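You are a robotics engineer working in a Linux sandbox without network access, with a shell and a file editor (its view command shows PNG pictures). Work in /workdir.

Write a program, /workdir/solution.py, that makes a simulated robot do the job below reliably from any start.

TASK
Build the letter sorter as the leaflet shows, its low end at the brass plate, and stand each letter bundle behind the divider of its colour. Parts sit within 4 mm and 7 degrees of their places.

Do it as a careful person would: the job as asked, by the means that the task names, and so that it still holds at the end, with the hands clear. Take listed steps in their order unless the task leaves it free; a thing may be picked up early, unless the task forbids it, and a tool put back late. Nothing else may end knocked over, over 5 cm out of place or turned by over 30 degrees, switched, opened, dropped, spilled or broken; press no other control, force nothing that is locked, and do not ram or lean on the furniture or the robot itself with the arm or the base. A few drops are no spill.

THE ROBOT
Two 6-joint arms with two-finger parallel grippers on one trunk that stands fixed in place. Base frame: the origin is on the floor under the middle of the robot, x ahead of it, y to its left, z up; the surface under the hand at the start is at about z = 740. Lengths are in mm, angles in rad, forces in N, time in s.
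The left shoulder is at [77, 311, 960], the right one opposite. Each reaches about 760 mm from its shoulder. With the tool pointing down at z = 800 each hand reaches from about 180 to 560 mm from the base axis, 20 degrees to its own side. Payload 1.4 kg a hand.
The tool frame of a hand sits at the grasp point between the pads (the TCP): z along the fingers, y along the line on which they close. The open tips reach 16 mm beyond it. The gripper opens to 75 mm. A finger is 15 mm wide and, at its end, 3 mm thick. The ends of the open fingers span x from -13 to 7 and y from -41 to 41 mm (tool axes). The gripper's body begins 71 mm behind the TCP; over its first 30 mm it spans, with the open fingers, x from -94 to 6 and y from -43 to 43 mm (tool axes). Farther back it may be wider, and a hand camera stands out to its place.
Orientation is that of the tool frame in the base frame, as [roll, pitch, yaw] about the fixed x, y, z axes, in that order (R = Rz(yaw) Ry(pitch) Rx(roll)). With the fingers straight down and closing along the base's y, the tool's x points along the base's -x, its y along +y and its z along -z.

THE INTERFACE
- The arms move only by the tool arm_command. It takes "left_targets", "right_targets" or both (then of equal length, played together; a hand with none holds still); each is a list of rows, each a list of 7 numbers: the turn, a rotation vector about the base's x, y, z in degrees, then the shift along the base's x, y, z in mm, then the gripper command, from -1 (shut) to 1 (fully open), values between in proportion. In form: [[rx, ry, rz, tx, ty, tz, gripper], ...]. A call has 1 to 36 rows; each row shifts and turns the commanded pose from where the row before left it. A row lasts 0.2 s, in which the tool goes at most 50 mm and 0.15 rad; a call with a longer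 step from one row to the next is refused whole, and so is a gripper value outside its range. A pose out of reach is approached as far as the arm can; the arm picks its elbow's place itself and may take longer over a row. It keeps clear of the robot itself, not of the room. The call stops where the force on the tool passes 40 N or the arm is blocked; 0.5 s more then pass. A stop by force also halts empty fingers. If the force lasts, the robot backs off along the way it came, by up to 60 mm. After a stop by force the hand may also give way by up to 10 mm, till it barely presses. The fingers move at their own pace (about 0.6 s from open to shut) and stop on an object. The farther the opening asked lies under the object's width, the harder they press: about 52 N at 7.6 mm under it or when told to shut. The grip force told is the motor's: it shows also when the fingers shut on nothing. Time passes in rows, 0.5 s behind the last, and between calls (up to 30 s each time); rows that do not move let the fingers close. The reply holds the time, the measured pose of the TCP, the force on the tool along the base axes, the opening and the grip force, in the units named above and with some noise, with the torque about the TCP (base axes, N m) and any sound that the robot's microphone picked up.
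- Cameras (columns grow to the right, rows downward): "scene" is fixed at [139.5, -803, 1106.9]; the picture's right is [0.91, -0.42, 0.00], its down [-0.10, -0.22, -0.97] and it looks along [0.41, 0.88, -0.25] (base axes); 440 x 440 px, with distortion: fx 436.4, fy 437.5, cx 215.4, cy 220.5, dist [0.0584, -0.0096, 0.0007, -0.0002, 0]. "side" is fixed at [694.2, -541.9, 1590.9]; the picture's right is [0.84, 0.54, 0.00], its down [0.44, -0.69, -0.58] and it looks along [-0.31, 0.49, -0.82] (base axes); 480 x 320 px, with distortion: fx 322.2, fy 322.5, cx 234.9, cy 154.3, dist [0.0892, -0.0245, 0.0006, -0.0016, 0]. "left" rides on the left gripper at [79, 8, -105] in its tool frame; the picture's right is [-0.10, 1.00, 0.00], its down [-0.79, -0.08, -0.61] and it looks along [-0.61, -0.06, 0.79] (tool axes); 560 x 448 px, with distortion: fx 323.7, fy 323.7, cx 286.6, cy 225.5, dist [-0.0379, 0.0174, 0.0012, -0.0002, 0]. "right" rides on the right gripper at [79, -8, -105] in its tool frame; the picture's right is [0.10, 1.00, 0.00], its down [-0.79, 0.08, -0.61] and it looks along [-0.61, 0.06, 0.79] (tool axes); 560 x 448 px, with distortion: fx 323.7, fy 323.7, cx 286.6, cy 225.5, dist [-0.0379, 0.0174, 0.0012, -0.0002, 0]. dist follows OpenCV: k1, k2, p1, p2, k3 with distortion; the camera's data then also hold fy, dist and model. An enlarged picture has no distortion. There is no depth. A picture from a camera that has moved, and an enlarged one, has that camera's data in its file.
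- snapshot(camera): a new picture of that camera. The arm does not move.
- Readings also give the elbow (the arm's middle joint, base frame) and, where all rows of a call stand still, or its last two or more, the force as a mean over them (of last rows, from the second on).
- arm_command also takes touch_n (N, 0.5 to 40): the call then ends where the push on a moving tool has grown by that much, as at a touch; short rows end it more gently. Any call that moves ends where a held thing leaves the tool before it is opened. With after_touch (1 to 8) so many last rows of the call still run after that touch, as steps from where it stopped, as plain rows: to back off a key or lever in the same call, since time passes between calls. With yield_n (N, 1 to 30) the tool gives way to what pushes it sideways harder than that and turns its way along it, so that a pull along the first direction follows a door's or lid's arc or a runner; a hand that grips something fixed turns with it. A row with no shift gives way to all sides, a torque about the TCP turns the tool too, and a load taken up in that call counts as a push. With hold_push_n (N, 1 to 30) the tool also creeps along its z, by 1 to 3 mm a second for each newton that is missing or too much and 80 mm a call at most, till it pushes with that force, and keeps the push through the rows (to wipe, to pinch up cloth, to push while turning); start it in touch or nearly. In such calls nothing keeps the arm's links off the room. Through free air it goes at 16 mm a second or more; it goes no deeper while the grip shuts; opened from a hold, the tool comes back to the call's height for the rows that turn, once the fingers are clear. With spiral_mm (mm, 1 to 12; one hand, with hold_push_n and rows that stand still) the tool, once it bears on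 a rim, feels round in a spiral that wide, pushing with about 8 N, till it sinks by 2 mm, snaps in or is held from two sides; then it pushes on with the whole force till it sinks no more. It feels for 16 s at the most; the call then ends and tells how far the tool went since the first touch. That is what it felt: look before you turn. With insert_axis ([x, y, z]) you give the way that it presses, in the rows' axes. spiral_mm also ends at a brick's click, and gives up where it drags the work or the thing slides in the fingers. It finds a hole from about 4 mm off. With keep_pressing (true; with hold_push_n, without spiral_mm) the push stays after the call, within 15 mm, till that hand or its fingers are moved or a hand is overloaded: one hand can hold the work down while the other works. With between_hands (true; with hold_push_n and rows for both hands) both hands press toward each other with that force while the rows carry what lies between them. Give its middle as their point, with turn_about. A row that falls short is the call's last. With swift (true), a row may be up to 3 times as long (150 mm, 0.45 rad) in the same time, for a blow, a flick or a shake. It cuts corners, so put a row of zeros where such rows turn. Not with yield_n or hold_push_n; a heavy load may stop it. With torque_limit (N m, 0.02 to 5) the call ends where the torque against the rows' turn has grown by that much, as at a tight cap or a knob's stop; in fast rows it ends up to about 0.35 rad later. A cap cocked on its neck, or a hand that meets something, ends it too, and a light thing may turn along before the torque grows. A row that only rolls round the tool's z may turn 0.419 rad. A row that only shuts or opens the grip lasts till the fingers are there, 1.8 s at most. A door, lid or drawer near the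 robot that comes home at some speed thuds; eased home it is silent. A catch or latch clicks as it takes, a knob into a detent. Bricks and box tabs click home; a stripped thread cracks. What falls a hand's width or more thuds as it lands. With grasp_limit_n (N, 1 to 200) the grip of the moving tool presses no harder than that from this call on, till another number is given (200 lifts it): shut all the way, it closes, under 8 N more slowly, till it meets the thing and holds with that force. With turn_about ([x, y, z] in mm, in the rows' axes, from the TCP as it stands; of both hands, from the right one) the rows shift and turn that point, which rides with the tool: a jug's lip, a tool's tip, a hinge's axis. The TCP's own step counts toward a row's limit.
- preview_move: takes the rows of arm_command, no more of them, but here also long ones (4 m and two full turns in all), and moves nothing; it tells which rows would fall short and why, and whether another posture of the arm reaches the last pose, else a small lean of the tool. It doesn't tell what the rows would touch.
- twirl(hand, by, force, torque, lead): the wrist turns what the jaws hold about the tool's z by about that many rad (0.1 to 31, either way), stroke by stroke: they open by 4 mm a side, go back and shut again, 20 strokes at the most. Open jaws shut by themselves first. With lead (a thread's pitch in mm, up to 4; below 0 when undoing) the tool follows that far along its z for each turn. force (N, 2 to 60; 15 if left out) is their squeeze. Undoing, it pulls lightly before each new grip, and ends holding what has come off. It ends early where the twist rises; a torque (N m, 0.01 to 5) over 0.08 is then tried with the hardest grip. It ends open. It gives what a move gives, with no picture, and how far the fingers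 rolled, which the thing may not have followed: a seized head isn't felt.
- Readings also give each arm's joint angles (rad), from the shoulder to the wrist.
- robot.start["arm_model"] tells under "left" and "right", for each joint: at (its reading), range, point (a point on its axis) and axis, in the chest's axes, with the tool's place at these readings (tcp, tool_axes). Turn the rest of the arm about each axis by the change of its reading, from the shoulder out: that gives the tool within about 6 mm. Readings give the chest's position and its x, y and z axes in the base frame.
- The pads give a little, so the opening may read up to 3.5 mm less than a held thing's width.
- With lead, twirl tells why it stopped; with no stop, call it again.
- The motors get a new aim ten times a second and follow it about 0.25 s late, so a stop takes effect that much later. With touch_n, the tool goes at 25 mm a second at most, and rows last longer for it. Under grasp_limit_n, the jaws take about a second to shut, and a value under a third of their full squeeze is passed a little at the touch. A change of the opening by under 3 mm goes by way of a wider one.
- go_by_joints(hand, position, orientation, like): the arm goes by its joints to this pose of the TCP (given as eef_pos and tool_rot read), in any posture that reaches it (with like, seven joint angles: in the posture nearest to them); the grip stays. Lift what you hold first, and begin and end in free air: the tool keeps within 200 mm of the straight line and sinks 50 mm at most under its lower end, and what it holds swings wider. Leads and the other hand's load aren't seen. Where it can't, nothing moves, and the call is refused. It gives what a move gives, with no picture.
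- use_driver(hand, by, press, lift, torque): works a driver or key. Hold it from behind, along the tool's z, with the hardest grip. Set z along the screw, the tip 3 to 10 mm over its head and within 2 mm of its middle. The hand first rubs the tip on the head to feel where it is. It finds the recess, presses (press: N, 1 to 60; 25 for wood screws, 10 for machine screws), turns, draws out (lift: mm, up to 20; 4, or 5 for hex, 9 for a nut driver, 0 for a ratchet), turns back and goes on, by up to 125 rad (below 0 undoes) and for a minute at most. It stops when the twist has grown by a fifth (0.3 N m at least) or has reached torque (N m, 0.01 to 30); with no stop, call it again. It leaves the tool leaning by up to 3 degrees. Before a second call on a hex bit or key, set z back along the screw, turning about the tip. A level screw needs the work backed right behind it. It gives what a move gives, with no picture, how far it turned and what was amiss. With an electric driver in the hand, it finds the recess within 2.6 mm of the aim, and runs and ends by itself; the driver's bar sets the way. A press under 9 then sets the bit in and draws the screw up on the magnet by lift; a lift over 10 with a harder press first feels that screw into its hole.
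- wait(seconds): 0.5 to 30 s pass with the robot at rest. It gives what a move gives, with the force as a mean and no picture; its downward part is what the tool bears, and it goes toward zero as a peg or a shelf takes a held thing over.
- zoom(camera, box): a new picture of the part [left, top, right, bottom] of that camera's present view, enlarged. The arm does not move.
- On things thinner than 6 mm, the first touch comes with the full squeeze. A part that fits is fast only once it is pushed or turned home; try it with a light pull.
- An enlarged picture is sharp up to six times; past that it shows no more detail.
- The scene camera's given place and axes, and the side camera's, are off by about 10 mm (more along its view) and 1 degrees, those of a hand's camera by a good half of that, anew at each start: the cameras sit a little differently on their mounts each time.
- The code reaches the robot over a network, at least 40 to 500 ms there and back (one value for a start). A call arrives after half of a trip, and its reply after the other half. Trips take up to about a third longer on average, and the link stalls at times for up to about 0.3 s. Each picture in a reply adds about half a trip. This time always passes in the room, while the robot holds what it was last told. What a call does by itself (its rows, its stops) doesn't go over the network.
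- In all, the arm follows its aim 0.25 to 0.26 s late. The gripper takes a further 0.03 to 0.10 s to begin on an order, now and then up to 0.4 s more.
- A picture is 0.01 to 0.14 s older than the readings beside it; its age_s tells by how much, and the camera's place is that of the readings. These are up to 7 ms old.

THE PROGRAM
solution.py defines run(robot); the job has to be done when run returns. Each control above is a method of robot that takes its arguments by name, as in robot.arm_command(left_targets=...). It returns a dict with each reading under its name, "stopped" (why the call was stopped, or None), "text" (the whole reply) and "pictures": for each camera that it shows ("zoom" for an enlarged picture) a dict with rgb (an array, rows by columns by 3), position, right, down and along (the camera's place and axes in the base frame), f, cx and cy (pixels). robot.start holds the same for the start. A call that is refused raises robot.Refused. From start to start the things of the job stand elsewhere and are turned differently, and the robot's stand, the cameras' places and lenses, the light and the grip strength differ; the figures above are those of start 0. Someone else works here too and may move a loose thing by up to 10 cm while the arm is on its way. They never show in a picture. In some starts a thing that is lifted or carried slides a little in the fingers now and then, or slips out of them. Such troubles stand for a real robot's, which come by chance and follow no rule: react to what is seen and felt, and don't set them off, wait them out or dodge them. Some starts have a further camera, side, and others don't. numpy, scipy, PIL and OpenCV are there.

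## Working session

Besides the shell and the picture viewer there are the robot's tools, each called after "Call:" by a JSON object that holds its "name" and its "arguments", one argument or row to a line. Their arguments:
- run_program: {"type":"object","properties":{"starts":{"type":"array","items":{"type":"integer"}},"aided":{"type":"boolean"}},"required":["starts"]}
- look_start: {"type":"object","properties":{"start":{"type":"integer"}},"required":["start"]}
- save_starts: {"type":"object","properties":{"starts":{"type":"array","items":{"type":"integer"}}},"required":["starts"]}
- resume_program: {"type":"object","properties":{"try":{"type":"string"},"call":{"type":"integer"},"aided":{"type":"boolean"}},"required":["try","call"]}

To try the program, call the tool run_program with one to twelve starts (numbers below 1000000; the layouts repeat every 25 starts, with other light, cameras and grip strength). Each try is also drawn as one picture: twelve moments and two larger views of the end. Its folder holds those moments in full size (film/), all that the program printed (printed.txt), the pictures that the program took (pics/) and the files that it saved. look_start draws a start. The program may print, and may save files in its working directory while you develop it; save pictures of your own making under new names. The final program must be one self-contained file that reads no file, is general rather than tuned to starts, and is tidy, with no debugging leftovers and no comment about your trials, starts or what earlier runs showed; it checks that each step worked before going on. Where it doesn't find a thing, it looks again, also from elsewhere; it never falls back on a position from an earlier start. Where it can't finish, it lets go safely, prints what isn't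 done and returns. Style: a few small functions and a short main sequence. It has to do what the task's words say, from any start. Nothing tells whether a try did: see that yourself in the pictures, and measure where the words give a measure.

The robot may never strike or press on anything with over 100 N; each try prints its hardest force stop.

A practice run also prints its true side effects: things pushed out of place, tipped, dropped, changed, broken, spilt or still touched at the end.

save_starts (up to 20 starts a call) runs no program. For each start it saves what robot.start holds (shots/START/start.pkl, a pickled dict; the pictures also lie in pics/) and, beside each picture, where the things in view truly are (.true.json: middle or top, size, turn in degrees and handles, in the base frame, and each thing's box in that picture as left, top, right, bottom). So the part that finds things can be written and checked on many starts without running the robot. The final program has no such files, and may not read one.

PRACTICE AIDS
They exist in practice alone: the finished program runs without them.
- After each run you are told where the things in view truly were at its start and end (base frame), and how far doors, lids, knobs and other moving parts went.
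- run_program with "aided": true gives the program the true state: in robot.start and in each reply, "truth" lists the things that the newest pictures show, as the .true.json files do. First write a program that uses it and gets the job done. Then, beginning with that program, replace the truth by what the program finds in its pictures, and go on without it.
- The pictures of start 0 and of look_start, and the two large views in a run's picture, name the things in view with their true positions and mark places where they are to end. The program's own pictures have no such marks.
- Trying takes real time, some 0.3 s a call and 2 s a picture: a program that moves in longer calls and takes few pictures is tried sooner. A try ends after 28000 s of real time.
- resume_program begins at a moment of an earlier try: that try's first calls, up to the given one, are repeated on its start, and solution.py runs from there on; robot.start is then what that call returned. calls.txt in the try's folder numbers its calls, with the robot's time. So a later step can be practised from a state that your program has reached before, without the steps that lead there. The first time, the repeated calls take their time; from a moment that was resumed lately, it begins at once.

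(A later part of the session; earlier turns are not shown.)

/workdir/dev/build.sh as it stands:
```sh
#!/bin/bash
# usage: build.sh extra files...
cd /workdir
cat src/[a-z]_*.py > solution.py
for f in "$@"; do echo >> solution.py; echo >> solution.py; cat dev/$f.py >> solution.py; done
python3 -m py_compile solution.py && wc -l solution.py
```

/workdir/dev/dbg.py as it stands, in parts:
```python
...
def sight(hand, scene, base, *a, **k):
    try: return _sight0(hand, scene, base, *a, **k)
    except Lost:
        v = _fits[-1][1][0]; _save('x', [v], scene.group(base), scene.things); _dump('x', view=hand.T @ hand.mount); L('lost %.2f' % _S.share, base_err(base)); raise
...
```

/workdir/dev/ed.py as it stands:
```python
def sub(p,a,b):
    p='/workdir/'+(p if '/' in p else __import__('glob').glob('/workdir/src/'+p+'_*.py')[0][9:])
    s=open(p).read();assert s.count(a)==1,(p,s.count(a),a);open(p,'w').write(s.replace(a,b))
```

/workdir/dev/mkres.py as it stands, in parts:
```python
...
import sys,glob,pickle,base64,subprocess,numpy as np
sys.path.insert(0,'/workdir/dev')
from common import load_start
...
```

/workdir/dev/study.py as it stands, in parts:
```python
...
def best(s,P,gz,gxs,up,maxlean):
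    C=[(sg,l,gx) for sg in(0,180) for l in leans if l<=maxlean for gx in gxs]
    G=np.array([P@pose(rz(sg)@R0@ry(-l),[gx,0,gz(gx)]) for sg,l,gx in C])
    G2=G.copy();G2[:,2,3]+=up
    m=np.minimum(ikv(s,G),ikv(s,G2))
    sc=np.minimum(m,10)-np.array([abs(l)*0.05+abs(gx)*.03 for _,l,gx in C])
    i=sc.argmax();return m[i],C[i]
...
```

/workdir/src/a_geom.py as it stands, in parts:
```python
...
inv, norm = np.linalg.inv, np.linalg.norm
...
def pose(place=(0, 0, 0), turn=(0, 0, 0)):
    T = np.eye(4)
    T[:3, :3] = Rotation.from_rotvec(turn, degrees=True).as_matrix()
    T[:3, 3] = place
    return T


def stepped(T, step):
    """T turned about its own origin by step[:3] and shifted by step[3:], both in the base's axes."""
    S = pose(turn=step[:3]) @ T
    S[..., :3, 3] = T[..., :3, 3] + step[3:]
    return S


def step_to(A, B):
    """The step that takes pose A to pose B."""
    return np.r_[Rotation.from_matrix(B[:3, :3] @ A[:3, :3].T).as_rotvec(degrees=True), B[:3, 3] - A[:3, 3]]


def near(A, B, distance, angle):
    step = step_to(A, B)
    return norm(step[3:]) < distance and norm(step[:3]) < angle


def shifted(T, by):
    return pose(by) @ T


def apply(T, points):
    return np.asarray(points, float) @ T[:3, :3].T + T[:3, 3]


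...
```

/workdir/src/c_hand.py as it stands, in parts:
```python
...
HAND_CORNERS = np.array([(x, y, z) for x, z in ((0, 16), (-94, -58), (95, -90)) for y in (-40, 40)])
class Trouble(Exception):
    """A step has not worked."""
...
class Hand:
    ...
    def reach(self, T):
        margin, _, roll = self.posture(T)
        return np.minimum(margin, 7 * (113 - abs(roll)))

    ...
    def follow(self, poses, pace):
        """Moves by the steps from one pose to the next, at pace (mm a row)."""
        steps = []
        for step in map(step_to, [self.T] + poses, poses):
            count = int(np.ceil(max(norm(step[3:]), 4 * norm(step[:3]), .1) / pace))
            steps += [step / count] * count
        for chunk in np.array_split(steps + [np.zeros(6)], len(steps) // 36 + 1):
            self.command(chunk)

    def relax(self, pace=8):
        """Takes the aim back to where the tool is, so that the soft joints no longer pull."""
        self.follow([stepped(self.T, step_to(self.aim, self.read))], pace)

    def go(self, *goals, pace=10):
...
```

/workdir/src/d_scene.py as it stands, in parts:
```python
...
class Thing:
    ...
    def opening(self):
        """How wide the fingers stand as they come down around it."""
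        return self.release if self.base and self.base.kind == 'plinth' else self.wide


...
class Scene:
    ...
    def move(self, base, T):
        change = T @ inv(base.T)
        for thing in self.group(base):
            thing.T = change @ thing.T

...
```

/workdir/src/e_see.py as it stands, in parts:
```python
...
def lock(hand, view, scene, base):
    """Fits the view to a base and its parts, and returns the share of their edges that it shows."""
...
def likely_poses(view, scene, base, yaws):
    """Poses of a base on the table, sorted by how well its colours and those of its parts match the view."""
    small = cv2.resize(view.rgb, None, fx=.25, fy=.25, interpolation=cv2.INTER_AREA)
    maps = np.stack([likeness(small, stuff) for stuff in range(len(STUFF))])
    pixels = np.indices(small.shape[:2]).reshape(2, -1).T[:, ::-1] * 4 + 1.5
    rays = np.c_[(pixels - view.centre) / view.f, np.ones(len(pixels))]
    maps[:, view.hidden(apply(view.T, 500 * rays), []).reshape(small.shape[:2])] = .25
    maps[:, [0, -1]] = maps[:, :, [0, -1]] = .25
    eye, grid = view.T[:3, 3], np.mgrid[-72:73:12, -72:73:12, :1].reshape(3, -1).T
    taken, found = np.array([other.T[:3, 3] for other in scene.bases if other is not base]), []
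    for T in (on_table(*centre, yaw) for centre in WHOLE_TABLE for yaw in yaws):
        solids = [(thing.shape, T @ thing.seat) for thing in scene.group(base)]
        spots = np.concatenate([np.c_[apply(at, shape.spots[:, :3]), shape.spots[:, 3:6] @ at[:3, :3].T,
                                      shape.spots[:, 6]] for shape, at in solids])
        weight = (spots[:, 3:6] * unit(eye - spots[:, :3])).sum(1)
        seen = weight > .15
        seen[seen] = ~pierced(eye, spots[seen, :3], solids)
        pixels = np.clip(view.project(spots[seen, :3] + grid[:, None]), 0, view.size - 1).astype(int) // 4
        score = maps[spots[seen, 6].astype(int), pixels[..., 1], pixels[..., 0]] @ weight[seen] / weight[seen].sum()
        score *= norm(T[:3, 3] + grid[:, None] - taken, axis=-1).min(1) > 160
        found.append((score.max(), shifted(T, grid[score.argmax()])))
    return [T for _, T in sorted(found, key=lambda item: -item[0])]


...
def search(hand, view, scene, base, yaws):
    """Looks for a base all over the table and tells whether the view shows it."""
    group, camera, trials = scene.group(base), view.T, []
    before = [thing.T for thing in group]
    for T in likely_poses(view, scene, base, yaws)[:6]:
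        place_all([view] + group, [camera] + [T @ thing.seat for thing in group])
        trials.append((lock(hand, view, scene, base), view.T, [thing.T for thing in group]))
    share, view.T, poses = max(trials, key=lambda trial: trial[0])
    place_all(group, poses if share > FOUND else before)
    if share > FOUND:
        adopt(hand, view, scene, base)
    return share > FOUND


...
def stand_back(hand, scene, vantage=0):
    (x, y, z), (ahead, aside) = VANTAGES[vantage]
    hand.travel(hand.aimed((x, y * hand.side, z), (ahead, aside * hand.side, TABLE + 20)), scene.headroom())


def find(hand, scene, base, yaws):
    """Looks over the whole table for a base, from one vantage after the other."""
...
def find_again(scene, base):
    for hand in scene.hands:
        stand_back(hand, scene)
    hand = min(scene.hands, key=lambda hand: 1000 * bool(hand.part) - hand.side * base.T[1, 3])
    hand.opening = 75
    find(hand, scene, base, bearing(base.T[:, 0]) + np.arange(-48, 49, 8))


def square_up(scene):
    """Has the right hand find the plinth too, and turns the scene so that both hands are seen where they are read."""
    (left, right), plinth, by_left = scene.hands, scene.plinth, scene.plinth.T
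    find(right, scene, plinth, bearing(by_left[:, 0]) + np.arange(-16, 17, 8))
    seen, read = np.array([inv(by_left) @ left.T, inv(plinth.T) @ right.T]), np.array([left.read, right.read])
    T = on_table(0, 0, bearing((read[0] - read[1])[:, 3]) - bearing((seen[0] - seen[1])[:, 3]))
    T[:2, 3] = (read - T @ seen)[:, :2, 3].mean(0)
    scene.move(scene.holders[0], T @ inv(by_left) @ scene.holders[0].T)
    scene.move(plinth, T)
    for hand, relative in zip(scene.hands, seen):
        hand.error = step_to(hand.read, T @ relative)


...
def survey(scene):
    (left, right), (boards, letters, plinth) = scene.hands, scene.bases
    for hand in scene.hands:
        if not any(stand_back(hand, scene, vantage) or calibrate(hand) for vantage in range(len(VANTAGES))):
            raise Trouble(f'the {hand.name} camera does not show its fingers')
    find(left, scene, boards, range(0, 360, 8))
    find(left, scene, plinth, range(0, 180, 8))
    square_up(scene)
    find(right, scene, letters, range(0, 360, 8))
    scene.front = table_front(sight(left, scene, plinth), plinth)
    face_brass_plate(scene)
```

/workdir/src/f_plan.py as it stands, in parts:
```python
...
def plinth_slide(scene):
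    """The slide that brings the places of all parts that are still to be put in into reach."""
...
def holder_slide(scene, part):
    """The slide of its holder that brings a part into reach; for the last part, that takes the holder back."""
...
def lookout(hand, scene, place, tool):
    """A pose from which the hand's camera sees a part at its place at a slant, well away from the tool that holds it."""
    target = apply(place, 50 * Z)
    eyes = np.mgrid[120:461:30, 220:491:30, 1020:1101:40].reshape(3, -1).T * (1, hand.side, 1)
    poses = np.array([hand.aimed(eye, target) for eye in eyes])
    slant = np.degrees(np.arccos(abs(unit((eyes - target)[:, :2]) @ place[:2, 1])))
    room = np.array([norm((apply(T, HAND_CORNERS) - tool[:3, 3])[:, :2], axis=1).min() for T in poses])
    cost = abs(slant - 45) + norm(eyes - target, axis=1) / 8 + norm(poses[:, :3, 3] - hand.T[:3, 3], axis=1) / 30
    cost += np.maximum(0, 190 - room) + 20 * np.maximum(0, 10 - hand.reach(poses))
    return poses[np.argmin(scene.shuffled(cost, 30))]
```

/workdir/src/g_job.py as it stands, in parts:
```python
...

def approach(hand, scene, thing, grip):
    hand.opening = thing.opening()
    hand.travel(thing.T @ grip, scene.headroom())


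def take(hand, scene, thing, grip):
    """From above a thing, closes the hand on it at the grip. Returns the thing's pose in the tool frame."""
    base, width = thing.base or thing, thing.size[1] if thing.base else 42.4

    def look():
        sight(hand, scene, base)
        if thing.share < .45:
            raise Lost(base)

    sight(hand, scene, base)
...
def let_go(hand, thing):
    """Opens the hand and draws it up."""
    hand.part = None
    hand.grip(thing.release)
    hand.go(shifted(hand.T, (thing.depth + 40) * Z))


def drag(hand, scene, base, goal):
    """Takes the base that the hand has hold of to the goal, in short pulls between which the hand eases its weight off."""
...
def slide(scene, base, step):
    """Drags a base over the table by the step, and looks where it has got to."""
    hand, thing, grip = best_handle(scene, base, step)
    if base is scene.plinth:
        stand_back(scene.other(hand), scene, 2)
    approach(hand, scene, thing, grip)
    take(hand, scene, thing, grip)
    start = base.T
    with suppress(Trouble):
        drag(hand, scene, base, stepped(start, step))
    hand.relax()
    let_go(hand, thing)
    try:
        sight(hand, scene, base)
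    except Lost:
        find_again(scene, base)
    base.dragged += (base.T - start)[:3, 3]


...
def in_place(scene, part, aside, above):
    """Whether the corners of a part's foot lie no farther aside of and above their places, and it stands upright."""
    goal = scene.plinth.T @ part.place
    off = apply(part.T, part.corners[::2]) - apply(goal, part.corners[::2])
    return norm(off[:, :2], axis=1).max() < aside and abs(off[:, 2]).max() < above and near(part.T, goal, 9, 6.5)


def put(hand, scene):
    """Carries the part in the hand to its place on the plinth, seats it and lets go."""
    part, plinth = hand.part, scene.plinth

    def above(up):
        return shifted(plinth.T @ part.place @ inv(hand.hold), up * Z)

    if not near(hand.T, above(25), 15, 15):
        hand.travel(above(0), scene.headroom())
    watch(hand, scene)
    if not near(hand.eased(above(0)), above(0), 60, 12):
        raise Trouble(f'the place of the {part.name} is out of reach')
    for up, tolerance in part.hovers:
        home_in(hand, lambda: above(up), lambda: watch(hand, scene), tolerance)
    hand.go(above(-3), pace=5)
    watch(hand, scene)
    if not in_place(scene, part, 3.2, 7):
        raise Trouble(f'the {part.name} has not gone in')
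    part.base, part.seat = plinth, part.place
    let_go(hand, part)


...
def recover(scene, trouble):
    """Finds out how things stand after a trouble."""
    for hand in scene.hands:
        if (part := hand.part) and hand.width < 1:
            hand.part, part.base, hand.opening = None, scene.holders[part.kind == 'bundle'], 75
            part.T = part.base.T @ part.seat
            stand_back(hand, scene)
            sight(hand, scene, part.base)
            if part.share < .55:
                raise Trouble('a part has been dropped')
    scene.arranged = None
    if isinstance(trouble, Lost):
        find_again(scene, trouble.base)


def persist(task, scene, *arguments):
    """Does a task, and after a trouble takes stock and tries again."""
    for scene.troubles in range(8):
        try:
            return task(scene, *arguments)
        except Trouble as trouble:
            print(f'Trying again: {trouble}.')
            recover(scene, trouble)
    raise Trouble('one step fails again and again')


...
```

```bash
cd /workdir && cat > /tmp/e5.py <<'E'
import sys; sys.path.insert(0,'/workdir/dev')
from ed import sub
sub('c',"""        steps = []
        for step in map(step_to, [self.T] + poses, poses):
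""","""        steps, readings = [], [stepped(T, -self.error) for T in poses]
        for step in map(step_to, [self.read] + readings, readings):
""")
sub('c',"""        self.follow([stepped(self.T, step_to(self.aim, self.read))], pace)
""","""        self.follow([stepped(stepped(self.read, step_to(self.aim, self.read)), self.error)], pace)
""")
sub('e','''    """Poses of a base on the table, sorted by how well its colours and those of its parts match the view."""''',
'''    """The poses of a base on the table at which its colours and those of its parts match the view best."""''')
sub('e',"""        score = maps[spots[seen, 6].astype(int), pixels[..., 1], pixels[..., 0]] @ weight[seen] / weight[seen].sum()
""","""        stuff, weight = spots[seen, 6].astype(int), weight[seen]
        score = maps[stuff, pixels[..., 1], pixels[..., 0]] @ unit_sum(unit_sum(weight) + unit_sum(weight / np.bincount(stuff, weight)[stuff]))
""")
sub('e',"""        score = maps[stuff, pixels[..., 1], pixels[..., 0]] @ unit_sum(unit_sum(weight) + unit_sum(weight / np.bincount(stuff, weight)[stuff]))
""","""        weight *= 1 / weight.sum() + 1 / np.bincount(stuff, weight)[stuff] / len(set(stuff))  # rare colours count more
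        score = maps[stuff, pixels[..., 1], pixels[..., 0]] @ weight
""")
sub('e',"""    return [T for _, T in sorted(found, key=lambda item: -item[0])]
""","""    chosen = []
    for _, T in sorted(found, key=lambda item: -item[0]):
        if sum(norm((T - other)[:3, 3]) < 80 for other in chosen) < 6:
            chosen.append(T)
    return chosen[:12]
""")
sub('e',"""    for T in likely_poses(view, scene, base, yaws)[:6]:
""","""    for T in likely_poses(view, scene, base, yaws):
""")
sub('e',"""        trials.append((lock(hand, view, scene, base), view.T, [thing.T for thing in group]))
""","""        trials.append((lock(hand, view, scene, base), view.T, [thing.T for thing in group]))
        if len(trials) > 3 and max(trial[0] for trial in trials) > .8:
            break
""")
sub('e',"""    scene.move(scene.holders[0], T @ inv(by_left) @ scene.holders[0].T)
""","")
sub('e',"""    find(left, scene, boards, range(0, 360, 8))
    find(left, scene, plinth, range(0, 180, 8))
    square_up(scene)
""","""    find(left, scene, plinth, range(0, 180, 8))
    square_up(scene)
    find(left, scene, boards, range(0, 360, 8))
""")
sub('f',"""    room = np.array([norm((apply(T, HAND_CORNERS) - tool[:3, 3])[:, :2], axis=1).min() for T in poses])
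""","""    room = [norm((apply(T, HAND_CORNERS)[:, None] - apply(tool, HAND_CORNERS))[..., :2], axis=-1).min() for T in poses]
""")
sub('f',"""    cost += np.maximum(0, 190 - room) + 20 * np.maximum(0, 10 - hand.reach(poses))
""","""    cost += np.interp(room, (0, 100, 140), (1000, 30, 0)) + 20 * np.maximum(0, 10 - hand.reach(poses))
""")
sub('g',"""def approach(hand, scene, thing, grip):
    hand.opening = thing.opening()
""","""def approach(hand, scene, thing, grip):
    \"\"\"Has the other hand make way, and moves to above the grip on a thing.\"\"\"
    other = scene.other(hand)
    if other.side * other.T[1, 3] < 100 or scene.plinth in (thing, thing.base):
        stand_back(other, scene, 2)
    hand.opening = thing.opening()
""")
sub('g',"""    if base is scene.plinth:
        stand_back(scene.other(hand), scene, 2)
    approach(hand, scene, thing, grip)
    take(hand, scene, thing, grip)
    start = base.T
    with suppress(Trouble):
        drag(hand, scene, base, stepped(start, step))
    hand.relax()
    let_go(hand, thing)
    try:
        sight(hand, scene, base)
    except Lost:
        find_again(scene, base)
    base.dragged += (base.T - start)[:3, 3]
""","""    approach(hand, scene, thing, grip)
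    take(hand, scene, thing, grip)
    start = base.T
    with suppress(Trouble):
        drag(hand, scene, base, stepped(start, step))
    try:
        hand.relax()
        let_go(hand, thing)
        sight(hand, scene, base)
    except Lost:
        find_again(scene, base)
    finally:
        base.dragged += (base.T - start)[:3, 3]
""")
sub('g',"thing.share < .45","thing.share < .35")
sub('g',"""    if not in_place(scene, part, 3.2, 7):""","""    if not in_place(scene, part, 3.2, 11.5):""")
sub('g',"""    part, plinth = hand.part, scene.plinth

    def above(up):
        return shifted(plinth.T @ part.place @ inv(hand.hold), up * Z)
""","""    part, plinth = hand.part, scene.plinth
    # A rail wedges when the end far from the fingers rubs on the end of its groove.
    aside = pose(X * .6 * np.sign(inv(hand.hold)[0, 3]) * (part.kind == 'rail'))

    def above(up):
        return shifted(plinth.T @ part.place @ aside @ inv(hand.hold), up * Z)
""")
sub('g',"""    for scene.troubles in range(8):
        try:
            return task(scene, *arguments)
        except Trouble as trouble:
            print(f'Trying again: {trouble}.')
            recover(scene, trouble)
""","""    last = None
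    for scene.troubles in range(10):
        try:
            if last:
                recover(scene, last)
            return task(scene, *arguments)
        except Trouble as trouble:
            print(f'Trying again: {trouble}.')
            last = trouble
""")
sub('g',"""                raise Trouble('a part has been dropped')""","""                raise RuntimeError('a part has been dropped')""")
E
python3 /tmp/e5.py && dev/build.sh dbg && sed -n '/^ 9[0-9] /,/^16[0-9] /p' runs/019_start2/log.txt | grep -v sight | cut -c1-165 | head -90
```

```text
1337 solution.py
 90  214   follow l 19 -> [543.3 104.8 901.3] lag [0.4 0.1 -0.5 -1.3 0.9 -0.6] F [0 0 -0]
 91  217   follow r 7 -> [301.9 -272 973.1] lag [0.3 -0.1 -0.2 0.6 0.3 0.9] F [0 0 -1]
 91  217   take left second rail x 60 lean 30
 93  220    follow l 3 -> [539.1 108.2 880.9] lag [0.2 0.4 0.2 -0.2 -0.1 -1.4] F [-1 0 1]
 95  224    follow l 4 -> [538.6 106.7 815] lag [0 0 0.1 0.3 -0.8 -0.6] F [-3 0 1]
 96  225    grip l 0 -> 5.3
 96  225   take width 5.3 off [-2.4 0.3 1.2 -1 -1 -0.6]
 97  228   follow l 2 -> [537.4 106.8 837.6] lag [0 -0.1 0.2 0.4 -0.6 1.9] F [0 0 -0]
 98  228   put second rail
 99  235    follow l 25 -> [489 -109.2 981.7] lag [-0.4 -0.1 0.5 0.6 -1.6 1.7] F [1 0 0]
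101  235    watch 0.83 0.85 off [-19.5 -15.5 -1 0.1 0.1 157.5] hold [0.1 -0.4 -0.1 2.5 0 -0.8] err [0.2 0.3 1] yaw -0.3 tilt 25
102  241    follow l 9 -> [495.4 -119.7 883.3] lag [0.4 0.1 -0.4 -0.1 0 -0.9] F [2 -3 -1]
104  241    watch 0.88 0.89 off [-8.2 -8.8 0.5 -0.3 -0.1 56.6] hold [0.4 -0.7 0 2.5 0.3 -0.5] err [-0.2 0.7 -0.5] yaw -0.9 tilt 12
105  245    follow l 4 -> [495.2 -120.6 857.4] lag [0.2 0.2 -0.4 0.5 0.5 -1.1] F [3 -3 -0]
107  245    watch 0.91 0.91 off [-8.4 -8.5 0 -0.4 -0.3 33.7] hold [0.5 -0.8 0.2 2.4 0.3 -0.3] err [-0.1 -0.1 -0.4] yaw -0.4 tilt 12
108  249    follow l 3 -> [498.5 -122.6 835.2] lag [0.4 0.2 -0.1 -0.1 0.7 -5.2] F [0 0 2]
110  249    watch 0.93 0.92 off [-7.6 -5.6 -0.3 0 0.6 16] hold [0.5 0.8 0.3 0.5 0.3 1.6] err [-0.3 0.8 0.4] yaw -0.9 tilt 9
110  249    !! put the second rail has not gone in
110  249   !! build the second rail has not gone in
110  249  recover
110  249  build second rail
110  249   plinth_slide [0 0 0 0 30 0]
110  249   slide plinth [0 0 0 0 30 0]
111  268    follow l 30 -> [333.1 328.9 1054.8] lag [0 0.3 -0.6 -1.6 0 -0] F [1 0 0]
112  273    follow r 15 -> [390.9 -26.9 894.4] lag [-0.4 0.3 0 -1 0.2 -0.4] F [-2 -1 -0]
112  273    take right first rail x -60 lean 0
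114  276     follow r 2 -> [386 -26.3 876.3] lag [0 0 0 1.2 0.9 -0.2] F [-3 -1 -0]
116  279     follow r 5 -> [386.6 -24.8 807.9] lag [0 -0.3 0 1.3 -0.4 -0.4] F [1 0 1]
118  282     follow r 1 -> [385.4 -26 788] lag [0 -0.3 0.1 1.6 -0.1 -0.4] F [0 0 0]
119  284     grip r 0 -> 5.2
119  284    take width 5.2 off [-0.1 0.1 0.2 0.5 -0.1 0.1]
120  286    follow r 1 -> [383.5 -16.9 788] lag [4 -0.6 0.2 3.5 15.8 -0.4] F [0 -6 3]
121  287    follow r 1 -> [383.7 0.8 788.1] lag [5.5 -0.7 0.6 5.2 19.1 0.4] F [-1 -6 3]
122  289    follow r 1 -> [383.4 -1.5 788.2] lag [0.6 0.1 0.2 0.3 2.3 -0.1] F [0 -2 1]
122  289    let_go
123  290     grip r 18 -> 18.5
124  293     follow r 4 -> [383 0.7 857.8] lag [0.4 -0.2 0.1 0.7 0.1 2.3] F [0 0 -1]
125  293   slide dragged [-89.7 63 0]
125  293   plinth_slide None
126  309   follow r 15 -> [283.3 -224.6 973.6] lag [0.4 -0.1 0.3 2.3 -0.3 0.8] F [1 0 0]
127  309   put second rail
128  315    follow l 23 -> [487.8 -96.7 972.4] lag [-0.3 -0.2 0.5 1.1 1.1 -0.5] F [-3 3 -2]
130  315    watch 0.86 0.88 off [-11.5 -11.5 -0.4 -1.3 -3 150] hold [0.6 30.6 0 -143.6 0.3 10.4] err [0.6 -0.2 0.1] yaw -0.2 tilt 16
131  321    follow l 7 -> [495 -102.2 876.8] lag [0.1 0.1 -0.2 -0.5 0 -1.3] F [-1 1 -0]
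133  321    watch 0.91 0.92 off [-5.3 -6.1 0 0.1 -0.1 53.6] hold [0.5 30.3 0 -143.5 0.4 10.9] err [0.2 0.5 0.1] yaw -0.8 tilt 8
134  325    follow l 3 -> [494.6 -102.2 849.7] lag [0 0 -0.1 -0.1 -0.4 -0.7] F [-2 1 0]
136  325    watch 0.94 0.92 off [-5.6 -5.8 0 -0.4 0.1 29.4] hold [0.5 30.3 0.1 -143.5 0.3 11] err [-0.2 0.3 -0] yaw 0.3 tilt 8
137  329    follow l 2 -> [498.2 -106.1 825.5] lag [0.3 0.1 0.2 -0.7 0.8 -3.6] F [-1 1 2]
139  329    watch 0.91 0.86 off [-3.8 -3.5 -0.2 0.6 0.5 7.3] hold [0.7 30.8 0.1 -143.6 0.6 12.2] err [0 0.2 0.1] yaw -0.0 tilt 5
139  329    !! put the second rail has not gone in
139  329   !! build the second rail has not gone in
139  329  recover
139  329  build second rail
139  329   plinth_slide None
140  343   follow r 3 -> [285.8 -226 973.4] lag [-0.2 -0.1 -0.2 -0.6 0.1 -0.3] F [1 0 0]
141  343   put second rail
142  347    follow l 10 -> [489.8 -96 966.8] lag [-0.2 -0.2 0 -1.3 0.2 1.2] F [0 0 -0]
144  347    watch 0.87 0.88 off [-10.6 -11.1 0.1 0.8 -1.2 144.1] hold [0.7 30.9 -0.1 -143.5 0.5 10.7] err [0.8 0.2 0.4] yaw 0.2 tilt 16
145  353    follow l 7 -> [494.7 -103 877] lag [0.2 0.2 -0.3 0.5 -0.2 -1] F [-2 2 -1]
147  353    watch 0.91 0.91 off [-5.6 -6.4 0.1 0.1 -0.2 54.1] hold [0.6 30.7 0 -143.6 0.4 11.7] err [0 0.3 -0.4] yaw -0.6 tilt 9
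148  357    follow l 3 -> [497.4 -105.2 847.3] lag [0.2 0.2 -0.2 0.7 -0.2 -1.8] F [-4 3 -1]
150  357    watch 0.93 0.92 off [-4.1 -4.4 0 -1.3 -0.2 28.1] hold [0.5 30.7 0.1 -143.8 0.3 11.8] err [0.3 0.5 -0.2] yaw 0.2 tilt 6
151  360    follow l 2 -> [500.2 -108.3 826.8] lag [1.4 0.6 -0.2 -1.5 2.3 -6.4] F [1 0 4]
153  360    watch 0.96 0.87 off [-5.1 -0.3 0 0.1 -1.4 13.7] hold [0.5 34.9 0.1 -144.9 0.4 18.7] err [0 0.4 0.5] yaw -0.0 tilt 5
153  360    !! put the second rail has not gone in
153  360   !! build the second rail has not gone in
153  360  recover
153  360  build second rail
153  360   plinth_slide None
154  374   follow r 3 -> [284.8 -225.7 973.2] lag [-0.1 0.1 -0.4 0.6 -0.4 -0.2] F [0 0 1]
155  374   put second rail
157  374    watch 0.95 0.86 off [-5 -0.2 0 0 -1.5 13.7] hold [0.5 35 0.1 -145 0.4 19] err [0.1 0.4 0.5] yaw 0.0 tilt 5
158  379    follow l 4 -> [496 -103.2 863.7] lag [0.4 0.3 -0.3 0.8 -0.2 -1.9] F [-3 3 0]
160  379    watch 0.95 0.93 off [-2.1 -2.7 0.2 -3.9 2.2 45.9] hold [0.5 35.1 0 -145 0.3 18.9] err [-0.4 0.3 -0.1] yaw 0.2 tilt 4
```

```bash
cd /workdir && cat > /tmp/e6.py <<'E'
import sys; sys.path.insert(0,'/workdir/dev')
from ed import sub
sub('g',"""    for _ in range(3):
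        if scene.arranged is not None and near(scene.arranged, scene.plinth.T, 30, 10):
            break
        if (step := plinth_slide(scene)) is None:
            scene.arranged = scene.plinth.T
        else:
            slide(scene, scene.plinth, step)
    for _ in range(2):
        if part.base not in scene.holders or (step := holder_slide(scene, part)) is None:
            break
        slide(scene, part.base, step)
""","""    for _ in range(5):
        settled = scene.arranged is not None and near(scene.arranged, scene.plinth.T, 30, 10)
        if not settled and (step := plinth_slide(scene)) is not None:
            slide(scene, scene.plinth, step)
        elif part.base in scene.holders and (step := holder_slide(scene, part)) is not None:
            slide(scene, part.base, step)
            scene.arranged = None
        else:
            break
    scene.arranged = scene.plinth.T
""")
E
python3 /tmp/e6.py && dev/build.sh dbg
```

```text
1336 solution.py
```

Call:
{"name": "run_program", "arguments": {
  "starts": [1,10,13,14,15,16,17,18,19,20],
  "aided": true
}}

```text
start 1: the program ran to its end; ended at 1001 s after 471 calls; force stops 0; side effects: none; picture: runs/020_start1/film.png
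truly, at the start (base frame, mm): sorter plinth middle [506.0, 22.0, 752.0], turned -76.0 degrees; stepped rail middle [584.0, 269.0, 797.0], turned -105.0 degrees; stepped rail middle [619.0, 259.0, 797.0], turned -105.0 degrees; green divider middle [512.0, 288.0, 794.0], turned -105.0 degrees; yellow divider middle [405.0, 318.0, 794.0], turned -105.0 degrees; red divider middle [548.0, 279.0, 794.0], turned -105.0 degrees; blue divider middle [441.0, 308.0, 794.0], turned -105.0 degrees; black divider middle [477.0, 298.0, 794.0], turned -105.0 degrees; green letter bundle middle [570.0, -282.0, 793.0], turned -109.0 degrees; yellow letter bundle middle [460.0, -244.0, 793.0], turned -109.0 degrees; red letter bundle middle [625.0, -301.0, 793.0], turned -109.0 degrees; blue letter bundle middle [515.0, -263.0, 793.0], turned -109.0 degrees; letter holder middle [542.0, -273.0, 753.0], turned -109.0 degrees; board holder middle [512.0, 288.0, 751.0], turned -105.0 degrees
truly, at the end (base frame, mm): sorter plinth middle [402.0, 16.0, 752.0], turned -98.0 degrees; stepped rail middle [395.0, -34.0, 799.0], turned -8.0 degrees; stepped rail middle [408.0, 65.0, 799.0], turned -8.0 degrees; green divider middle [322.0, 26.0, 812.0], turned -97.0 degrees; yellow divider middle [362.0, 21.0, 826.0], turned -97.0 degrees; red divider middle [401.0, 16.0, 840.0], turned -97.0 degrees; blue divider middle [441.0, 11.0, 854.0], turned 83.0 degrees; black divider middle [483.0, 5.0, 868.0], turned 83.0 degrees; green letter bundle middle [342.0, 24.0, 851.0], turned -97.0 degrees; yellow letter bundle middle [381.0, 18.0, 865.0], turned -98.0 degrees; red letter bundle middle [421.0, 14.0, 879.0], turned -97.0 degrees; blue letter bundle middle [462.0, 7.0, 893.0],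 turned -98.0 degrees; board holder middle [529.0, 290.0, 751.0], turned -105.0 degrees; letter holder middle [537.0, -270.0, 753.0], turned -108.0 degrees
Trying again: the board holder is not where it was.
calls 471 t 1001.0 cpu 299

start 10: the program ran to its end; ended at 596 s after 289 calls; force stops 0; side effects: ls divider1 is still touched; picture: runs/020_start10/film.png
truly, at the start (base frame, mm): sorter plinth middle [451.0, 5.0, 752.0], turned -113.0 degrees; stepped rail middle [488.0, 265.0, 797.0], turned -106.0 degrees; stepped rail middle [524.0, 254.0, 797.0], turned -106.0 degrees; green divider middle [417.0, 285.0, 794.0], turned -106.0 degrees; yellow divider middle [311.0, 316.0, 794.0], turned -106.0 degrees; red divider middle [453.0, 275.0, 794.0], turned -106.0 degrees; blue divider middle [346.0, 305.0, 794.0], turned -106.0 degrees; black divider middle [382.0, 295.0, 794.0], turned -106.0 degrees; green letter bundle middle [467.0, -289.0, 793.0], turned -111.0 degrees; yellow letter bundle middle [359.0, -248.0, 793.0], turned -111.0 degrees; red letter bundle middle [522.0, -309.0, 793.0], turned -111.0 degrees; blue letter bundle middle [413.0, -268.0, 793.0], turned -111.0 degrees; board holder middle [417.0, 285.0, 751.0], turned -106.0 degrees; letter holder middle [440.0, -279.0, 753.0], turned -111.0 degrees
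truly, at the end (base frame, mm): sorter plinth middle [364.0, -12.0, 752.0], turned -104.0 degrees; stepped rail middle [352.0, -59.0, 799.0], turned -14.0 degrees; stepped rail middle [377.0, 38.0, 799.0], turned -14.0 degrees; green divider middle [285.0, 13.0, 816.0], turned -105.0 degrees; yellow divider middle [299.0, -6.0, 879.0], turned -83.0 degrees; red divider middle [364.0, -10.0, 840.0], turned -104.0 degrees; blue divider middle [403.0, -20.0, 854.0], turned -104.0 degrees; black divider middle [442.0, -30.0, 868.0], turned -104.0 degrees; green letter bundle middle [467.0, -289.0, 793.0], turned -111.0 degrees; yellow letter bundle middle [359.0, -248.0, 793.0], turned -111.0 degrees; red letter bundle middle [522.0, -309.0, 793.0], turned -111.0 degrees; blue letter bundle middle [413.0, -268.0, 793.0], turned -111.0 degrees; letter holder middle [440.0, -279.0, 753.0], turned -111.0 degrees; board holder middle [417.0, 285.0, 751.0], turned -106.0 degrees
Trying again: the yellow divider has not gone in.
Trying again: the yellow divider has not gone in.
Trying again: the yellow divider is not seen in the hand.
Trying again: the yellow divider is not seen in the hand.
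Trying again: the yellow divider is not seen in the hand.
Trying again: the yellow divider is not seen in the hand.
Trying again: the yellow divider is not seen in the hand.
Trying again: the yellow divider is not seen in the hand.
Trying again: the yellow divider is not seen in the hand.
Trying again: the yellow divider is not seen in the hand.
 again')
<run_path>.Trouble: one step fails again and again

calls 289 t 595.9 cpu 228

start 13: the program ran to its end; ended at 840 s after 414 calls; force stops 0; side effects: none; picture: runs/020_start13/film.png
truly, at the start (base frame, mm): sorter plinth middle [486.0, -22.0, 752.0], turned 82.0 degrees; stepped rail middle [558.0, 234.0, 797.0], turned -93.0 degrees; stepped rail middle [595.0, 232.0, 797.0], turned -93.0 degrees; green divider middle [484.0, 237.0, 794.0], turned -93.0 degrees; yellow divider middle [373.0, 242.0, 794.0], turned -93.0 degrees; red divider middle [521.0, 235.0, 794.0], turned -93.0 degrees; blue divider middle [410.0, 241.0, 794.0], turned -93.0 degrees; black divider middle [447.0, 239.0, 794.0], turned -93.0 degrees; green letter bundle middle [566.0, -278.0, 793.0], turned -101.0 degrees; yellow letter bundle middle [452.0, -255.0, 793.0], turned -101.0 degrees; red letter bundle middle [622.0, -289.0, 793.0], turned -101.0 degrees; blue letter bundle middle [509.0, -267.0, 793.0], turned -101.0 degrees; letter holder middle [537.0, -272.0, 753.0], turned -101.0 degrees; board holder middle [484.0, 237.0, 751.0], turned -93.0 degrees
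truly, at the end (base frame, mm): sorter plinth middle [409.0, -26.0, 752.0], turned 81.0 degrees; stepped rail middle [417.0, 24.0, 799.0], turned 171.0 degrees; stepped rail middle [401.0, -75.0, 799.0], turned 171.0 degrees; green divider middle [487.0, -39.0, 812.0], turned 81.0 degrees; yellow divider middle [449.0, -33.0, 826.0], turned 81.0 degrees; red divider middle [409.0, -25.0, 840.0], turned 81.0 degrees; blue divider middle [370.0, -19.0, 854.0], turned 81.0 degrees; black divider middle [330.0, -12.0, 868.0], turned 81.0 degrees; green letter bundle middle [469.0, -35.0, 851.0], turned 81.0 degrees; yellow letter bundle middle [430.0, -27.0, 865.0], turned 81.0 degrees; red letter bundle middle [387.0, -22.0, 879.0], turned 80.0 degrees; blue letter bundle middle [350.0, -15.0, 893.0], turned 80.0 degrees; board holder middle [503.0, 232.0, 751.0], turned -95.0 degrees; letter holder middle [537.0, -267.0, 753.0], turned -101.0 degrees
calls 414 t 839.7 cpu 230

start 14: the program ran to its end; ended at 659 s after 270 calls; force stops 0; side effects: none; picture: runs/020_start14/film.png
truly, at the start (base frame, mm): sorter plinth middle [472.0, 1.0, 752.0], turned -98.0 degrees; stepped rail middle [584.0, 239.0, 797.0], turned -105.0 degrees; stepped rail middle [620.0, 230.0, 797.0], turned -105.0 degrees; green divider middle [512.0, 258.0, 794.0], turned -105.0 degrees; yellow divider middle [405.0, 287.0, 794.0], turned -105.0 degrees; red divider middle [548.0, 249.0, 794.0], turned -105.0 degrees; blue divider middle [441.0, 277.0, 794.0], turned -105.0 degrees; black divider middle [477.0, 268.0, 794.0], turned -105.0 degrees; green letter bundle middle [503.0, -246.0, 793.0], turned -79.0 degrees; yellow letter bundle middle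 [389.0, -268.0, 793.0], turned -79.0 degrees; red letter bundle middle [559.0, -234.0, 793.0], turned -79.0 degrees; blue letter bundle middle [446.0, -257.0, 793.0], turned -79.0 degrees; board holder middle [512.0, 258.0, 751.0], turned -105.0 degrees; letter holder middle [474.0, -251.0, 753.0], turned -79.0 degrees
truly, at the end (base frame, mm): sorter plinth middle [403.0, -3.0, 752.0], turned -99.0 degrees; stepped rail middle [395.0, -53.0, 799.0], turned -9.0 degrees; stepped rail middle [411.0, 46.0, 799.0], turned -9.0 degrees; green divider middle [399.0, 279.0, 764.0], turned -106.0 degrees; yellow divider middle [333.0, 287.0, 794.0], turned -106.0 degrees; red divider middle [403.0, -3.0, 840.0], turned 81.0 degrees; blue divider middle [442.0, -10.0, 854.0], turned -99.0 degrees; black divider middle [482.0, -15.0, 868.0], turned -99.0 degrees; green letter bundle middle [503.0, -246.0, 793.0], turned -79.0 degrees; yellow letter bundle middle [389.0, -268.0, 793.0], turned -79.0 degrees; red letter bundle middle [559.0, -234.0, 793.0], turned -79.0 degrees; blue letter bundle middle [446.0, -257.0, 793.0], turned -79.0 degrees; board holder middle [442.0, 266.0, 751.0], turned -106.0 degrees; letter holder middle [474.0, -251.0, 753.0], turned -79.0 degrees; sorter leaflet middle [826.0, 87.0, 873.0], turned -83.0 degrees
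DROP 216 [('green divider', array([437., 265., 831.]))] stopped in row 12 
Trying again: the left hand was stopped in row 12 (left hand): the held thing left the tool.
Trying again: the board holder is not where it was.
Trying again: the board holder cannot be found.
Trying again: the board holder is not where it was.
Trying again: the board holder cannot be found.
Trying again: the board holder is not where it was.
Trying again: the board holder cannot be found.
Trying again: the board holder is not where it was.
Trying again: the board holder cannot be found.
Trying again: the board holder is not where it was.
 again')
<run_path>.Trouble: one step fails again and again

calls 270 t 659.1 cpu 286

start 15: the program ran to its end; ended at 882 s after 423 calls; force stops 0; side effects: none; picture: runs/020_start15/film.png
truly, at the start (base frame, mm): sorter plinth middle [532.0, -91.0, 752.0], turned -86.0 degrees; stepped rail middle [566.0, 176.0, 797.0], turned -98.0 degrees; stepped rail middle [603.0, 171.0, 797.0], turned -98.0 degrees; green divider middle [493.0, 186.0, 794.0], turned -98.0 degrees; yellow divider middle [383.0, 201.0, 794.0], turned -98.0 degrees; red divider middle [530.0, 181.0, 794.0], turned -98.0 degrees; blue divider middle [420.0, 196.0, 794.0], turned -98.0 degrees; black divider middle [456.0, 191.0, 794.0], turned -98.0 degrees; green letter bundle middle [555.0, -331.0, 793.0], turned -102.0 degrees; yellow letter bundle middle [441.0, -306.0, 793.0], turned -102.0 degrees; red letter bundle middle [611.0, -343.0, 793.0], turned -102.0 degrees; blue letter bundle middle [498.0, -319.0, 793.0], turned -102.0 degrees; letter holder middle [526.0, -325.0, 753.0], turned -102.0 degrees; board holder middle [493.0, 186.0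, 751.0], turned -98.0 degrees
truly, at the end (base frame, mm): sorter plinth middle [392.0, -50.0, 752.0], turned -96.0 degrees; stepped rail middle [387.0, -100.0, 799.0], turned -6.0 degrees; stepped rail middle [398.0, 0.0, 799.0], turned -6.0 degrees; green divider middle [313.0, -42.0, 812.0], turned -96.0 degrees; yellow divider middle [352.0, -46.0, 826.0], turned -96.0 degrees; red divider middle [392.0, -51.0, 840.0], turned -96.0 degrees; blue divider middle [432.0, -54.0, 854.0], turned -96.0 degrees; black divider middle [474.0, -59.0, 868.0], turned -96.0 degrees; green letter bundle middle [332.0, -44.0, 851.0], turned -96.0 degrees; yellow letter bundle middle [372.0, -47.0, 865.0], turned -96.0 degrees; red letter bundle middle [412.0, -52.0, 879.0], turned -96.0 degrees; blue letter bundle middle [452.0, -57.0, 893.0], turned -96.0 degrees; board holder middle [492.0, 185.0, 751.0], turned -98.0 degrees; letter holder middle [524.0, -325.0, 753.0], turned -103.0 degrees
calls 423 t 881.6 cpu 250

start 16: the program ran to its end; ended at 761 s after 387 calls; force stops 0; side effects: none; picture: runs/020_start16/film.png
truly, at the start (base frame, mm): sorter plinth middle [500.0, -52.0, 752.0], turned -117.0 degrees; stepped rail middle [597.0, 233.0, 797.0], turned -81.0 degrees; stepped rail middle [634.0, 239.0, 797.0], turned -81.0 degrees; green divider middle [524.0, 221.0, 794.0], turned -81.0 degrees; yellow divider middle [415.0, 203.0, 794.0], turned -81.0 degrees; red divider middle [561.0, 227.0, 794.0], turned -81.0 degrees; blue divider middle [451.0, 209.0, 794.0], turned -81.0 degrees; black divider middle [488.0, 215.0, 794.0], turned -81.0 degrees; green letter bundle middle [471.0, -304.0, 793.0], turned -73.0 degrees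; yellow letter bundle middle [361.0, -339.0, 793.0], turned -73.0 degrees; red letter bundle middle [527.0, -287.0, 793.0], turned -73.0 degrees; blue letter bundle middle [416.0, -321.0, 793.0], turned -73.0 degrees; letter holder middle [444.0, -313.0, 753.0], turned -73.0 degrees; board holder middle [524.0, 221.0, 751.0], turned -81.0 degrees
truly, at the end (base frame, mm): sorter plinth middle [408.0, -28.0, 752.0], turned -98.0 degrees; stepped rail middle [402.0, -78.0, 799.0], turned -8.0 degrees; stepped rail middle [416.0, 21.0, 799.0], turned -8.0 degrees; green divider middle [329.0, -17.0, 812.0], turned -98.0 degrees; yellow divider middle [369.0, -22.0, 826.0], turned -98.0 degrees; red divider middle [409.0, -28.0, 840.0], turned -98.0 degrees; blue divider middle [448.0, -34.0, 854.0], turned -98.0 degrees; black divider middle [490.0, -40.0, 868.0], turned -98.0 degrees; green letter bundle middle [349.0, -20.0, 851.0], turned -99.0 degrees; yellow letter bundle middle [389.0, -25.0, 865.0], turned 81.0 degrees; red letter bundle middle [430.0, -32.0, 879.0], turned -99.0 degrees; blue letter bundle middle [469.0, -38.0, 893.0], turned 81.0 degrees; letter holder middle [444.0, -313.0, 753.0], turned -73.0 degrees; board holder middle [539.0, 226.0, 751.0], turned -83.0 degrees
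calls 387 t 760.5 cpu 224

start 17: the program ran to its end; ended at 738 s after 394 calls; force stops 0; side effects: none; picture: runs/020_start17/film.png
truly, at the start (base frame, mm): sorter plinth middle [523.0, -67.0, 752.0], turned -86.0 degrees; stepped rail middle [565.0, 181.0, 797.0], turned -88.0 degrees; stepped rail middle [602.0, 182.0, 797.0], turned -88.0 degrees; green divider middle [491.0, 178.0, 794.0], turned -88.0 degrees; yellow divider middle [380.0, 175.0, 794.0], turned -88.0 degrees; red divider middle [528.0, 180.0, 794.0], turned -88.0 degrees; blue divider middle [417.0, 176.0, 794.0], turned -88.0 degrees; black divider middle [454.0, 177.0, 794.0], turned -88.0 degrees; green letter bundle middle [530.0, -282.0, 793.0], turned -82.0 degrees; yellow letter bundle middle [416.0, -299.0, 793.0], turned -82.0 degrees; red letter bundle middle [588.0, -274.0, 793.0], turned -82.0 degrees; blue letter bundle middle [473.0, -290.0, 793.0], turned -82.0 degrees; letter holder middle [502.0, -286.0, 753.0], turned -82.0 degrees; board holder middle [491.0, 178.0, 751.0], turned -88.0 degrees
truly, at the end (base frame, mm): sorter plinth middle [392.0, -58.0, 752.0], turned -96.0 degrees; stepped rail middle [387.0, -108.0, 799.0], turned -6.0 degrees; stepped rail middle [398.0, -8.0, 799.0], turned -6.0 degrees; green divider middle [313.0, -49.0, 812.0], turned -96.0 degrees; yellow divider middle [353.0, -53.0, 826.0], turned -96.0 degrees; red divider middle [392.0, -57.0, 840.0], turned -96.0 degrees; blue divider middle [432.0, -62.0, 854.0], turned -96.0 degrees; black divider middle [474.0, -67.0, 868.0], turned -96.0 degrees; green letter bundle middle [333.0, -51.0, 851.0], turned -96.0 degrees; yellow letter bundle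 middle [372.0, -56.0, 865.0], turned -96.0 degrees; red letter bundle middle [413.0, -60.0, 879.0], turned 84.0 degrees; blue letter bundle middle [453.0, -64.0, 893.0], turned -96.0 degrees; board holder middle [471.0, 178.0, 751.0], turned -89.0 degrees; letter holder middle [479.0, -288.0, 753.0], turned -83.0 degrees
Trying again: the second rail has not gone in.
Trying again: the second rail has not gone in.
calls 394 t 738.2 cpu 231

start 18: the program ran to its end; ended at 262 s after 125 calls; force stops 0; side effects: none; picture: runs/020_start18/film.png
truly, at the start (base frame, mm): sorter plinth middle [462.0, -52.0, 752.0], turned -167.0 degrees; stepped rail middle [501.0, 220.0, 797.0], turned -84.0 degrees; stepped rail middle [538.0, 223.0, 797.0], turned -84.0 degrees; green divider middle [427.0, 213.0, 794.0], turned -84.0 degrees; yellow divider middle [317.0, 202.0, 794.0], turned -84.0 degrees; red divider middle [464.0, 216.0, 794.0], turned -84.0 degrees; blue divider middle [354.0, 205.0, 794.0], turned -84.0 degrees; black divider middle [390.0, 209.0, 794.0], turned -84.0 degrees; green letter bundle middle [453.0, -284.0, 793.0], turned -93.0 degrees; yellow letter bundle middle [338.0, -278.0, 793.0], turned -93.0 degrees; red letter bundle middle [511.0, -287.0, 793.0], turned -93.0 degrees; blue letter bundle middle [396.0, -281.0, 793.0], turned -93.0 degrees; letter holder middle [425.0, -282.0, 753.0], turned -93.0 degrees; board holder middle [427.0, 213.0, 751.0], turned -84.0 degrees; sorter leaflet middle [729.0, -175.0, 873.0], turned -99.0 degrees
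truly, at the end (base frame, mm): sorter plinth middle [357.0, -40.0, 752.0], turned -167.0 degrees; stepped rail middle [308.0, -52.0, 799.0], turned -77.0 degrees; stepped rail middle [406.0, -29.0, 799.0], turned -77.0 degrees; green divider middle [427.0, 213.0, 794.0], turned -84.0 degrees; yellow divider middle [314.0, 201.0, 794.0], turned -84.0 degrees; red divider middle [464.0, 216.0, 794.0], turned -84.0 degrees; blue divider middle [334.0, 142.0, 807.0], turned -94.0 degrees; black divider middle [375.0, -118.0, 868.0], turned 13.0 degrees; green letter bundle middle [453.0, -284.0, 793.0], turned -93.0 degrees; yellow letter bundle middle [338.0, -278.0, 793.0], turned -93.0 degrees; red letter bundle middle [511.0, -287.0, 793.0], turned -93.0 degrees; blue letter bundle middle [396.0, -281.0, 793.0], turned -93.0 degrees; letter holder middle [425.0, -282.0, 753.0], turned -93.0 degrees; board holder middle [427.0, 213.0, 751.0], turned -84.0 degrees
DROP 123 [('blue divider', array([362., 181., 830.]))] stopped in row 15 
Trying again: the left hand was stopped in row 15 (left hand): the held thing left the tool.
rt has been dropped')
RuntimeError: a part has been dropped

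calls 125 t 262.3 cpu 84

start 19: the program ran to its end; ended at 744 s after 373 calls; force stops 0; side effects: none; picture: runs/020_start19/film.png
truly, at the start (base frame, mm): sorter plinth middle [404.0, -119.0, 752.0], turned -76.0 degrees; stepped rail middle [543.0, 176.0, 797.0], turned -95.0 degrees; stepped rail middle [580.0, 173.0, 797.0], turned -95.0 degrees; green divider middle [469.0, 183.0, 794.0], turned -95.0 degrees; yellow divider middle [358.0, 192.0, 794.0], turned -95.0 degrees; red divider middle [506.0, 179.0, 794.0], turned -95.0 degrees; blue divider middle [395.0, 189.0, 794.0], turned -95.0 degrees; black divider middle [432.0, 186.0, 794.0], turned -95.0 degrees; green letter bundle middle [446.0, -354.0, 793.0], turned -86.0 degrees; yellow letter bundle middle [330.0, -362.0, 793.0], turned -86.0 degrees; red letter bundle middle [504.0, -351.0, 793.0], turned -86.0 degrees; blue letter bundle middle [388.0, -358.0, 793.0], turned -86.0 degrees; letter holder middle [417.0, -356.0, 753.0], turned -86.0 degrees; board holder middle [469.0, 183.0, 751.0], turned -95.0 degrees; sorter leaflet middle [718.0, -198.0, 873.0], turned -87.0 degrees
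truly, at the end (base frame, mm): sorter plinth middle [341.0, -75.0, 752.0], turned -86.0 degrees; stepped rail middle [345.0, -125.0, 799.0], turned 4.0 degrees; stepped rail middle [339.0, -25.0, 799.0], turned 4.0 degrees; green divider middle [262.0, -80.0, 812.0], turned -86.0 degrees; yellow divider middle [302.0, -77.0, 826.0], turned -86.0 degrees; red divider middle [342.0, -75.0, 840.0], turned -86.0 degrees; blue divider middle [382.0, -73.0, 854.0], turned -86.0 degrees; black divider middle [422.0, -70.0, 868.0], turned -86.0 degrees; green letter bundle middle [282.0, -79.0, 851.0], turned -86.0 degrees; yellow letter bundle middle [322.0, -76.0, 865.0], turned -86.0 degrees; red letter bundle middle [362.0, -74.0, 879.0], turned -87.0 degrees; blue letter bundle middle [401.0, -71.0, 893.0], turned -86.0 degrees; board holder middle [449.0, 182.0, 751.0], turned -95.0 degrees; letter holder middle [417.0, -356.0, 753.0], turned -86.0 degrees
Trying again: the green bundle has not gone in.
calls 373 t 743.4 cpu 229

start 20: the program ran to its end; ended at 1013 s after 514 calls; force stops 0; side effects: none; picture: runs/020_start20/film.png
truly, at the start (base frame, mm): sorter plinth middle [453.0, 6.0, 752.0], turned -172.0 degrees; stepped rail middle [583.0, 301.0, 797.0], turned -80.0 degrees; stepped rail middle [619.0, 307.0, 797.0], turned -80.0 degrees; green divider middle [510.0, 288.0, 794.0], turned -80.0 degrees; yellow divider middle [400.0, 269.0, 794.0], turned -80.0 degrees; red divider middle [546.0, 294.0, 794.0], turned -80.0 degrees; blue divider middle [437.0, 275.0, 794.0], turned -80.0 degrees; black divider middle [473.0, 282.0, 794.0], turned -80.0 degrees; green letter bundle middle [559.0, -273.0, 793.0],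 turned -100.0 degrees; yellow letter bundle middle [445.0, -253.0, 793.0], turned -100.0 degrees; red letter bundle middle [616.0, -284.0, 793.0], turned -100.0 degrees; blue letter bundle middle [502.0, -263.0, 793.0], turned -100.0 degrees; letter holder middle [530.0, -268.0, 753.0], turned -100.0 degrees; board holder middle [510.0, 288.0, 751.0], turned -80.0 degrees
truly, at the end (base frame, mm): sorter plinth middle [384.0, -35.0, 752.0], turned 179.0 degrees; stepped rail middle [334.0, -35.0, 799.0], turned -91.0 degrees; stepped rail middle [434.0, -37.0, 799.0], turned -91.0 degrees; green divider middle [385.0, 44.0, 812.0], turned 179.0 degrees; yellow divider middle [384.0, 4.0, 826.0], turned 179.0 degrees; red divider middle [384.0, -36.0, 840.0], turned 179.0 degrees; blue divider middle [383.0, -76.0, 854.0], turned 179.0 degrees; black divider middle [382.0, -116.0, 868.0], turned 179.0 degrees; green letter bundle middle [384.0, 24.0, 851.0], turned 180.0 degrees; yellow letter bundle middle [384.0, -15.0, 865.0], turned 179.0 degrees; red letter bundle middle [384.0, -55.0, 879.0], turned -1.0 degrees; blue letter bundle middle [382.0, -95.0, 893.0], turned 179.0 degrees; letter holder middle [537.0, -269.0, 753.0], turned -101.0 degrees; board holder middle [507.0, 286.0, 751.0], turned -82.0 degrees
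Trying again: the board holder is not where it was.
Trying again: the red divider has not stayed in its place.
Trying again: the yellow divider has not gone in.
calls 514 t 1013.1 cpu 334
```

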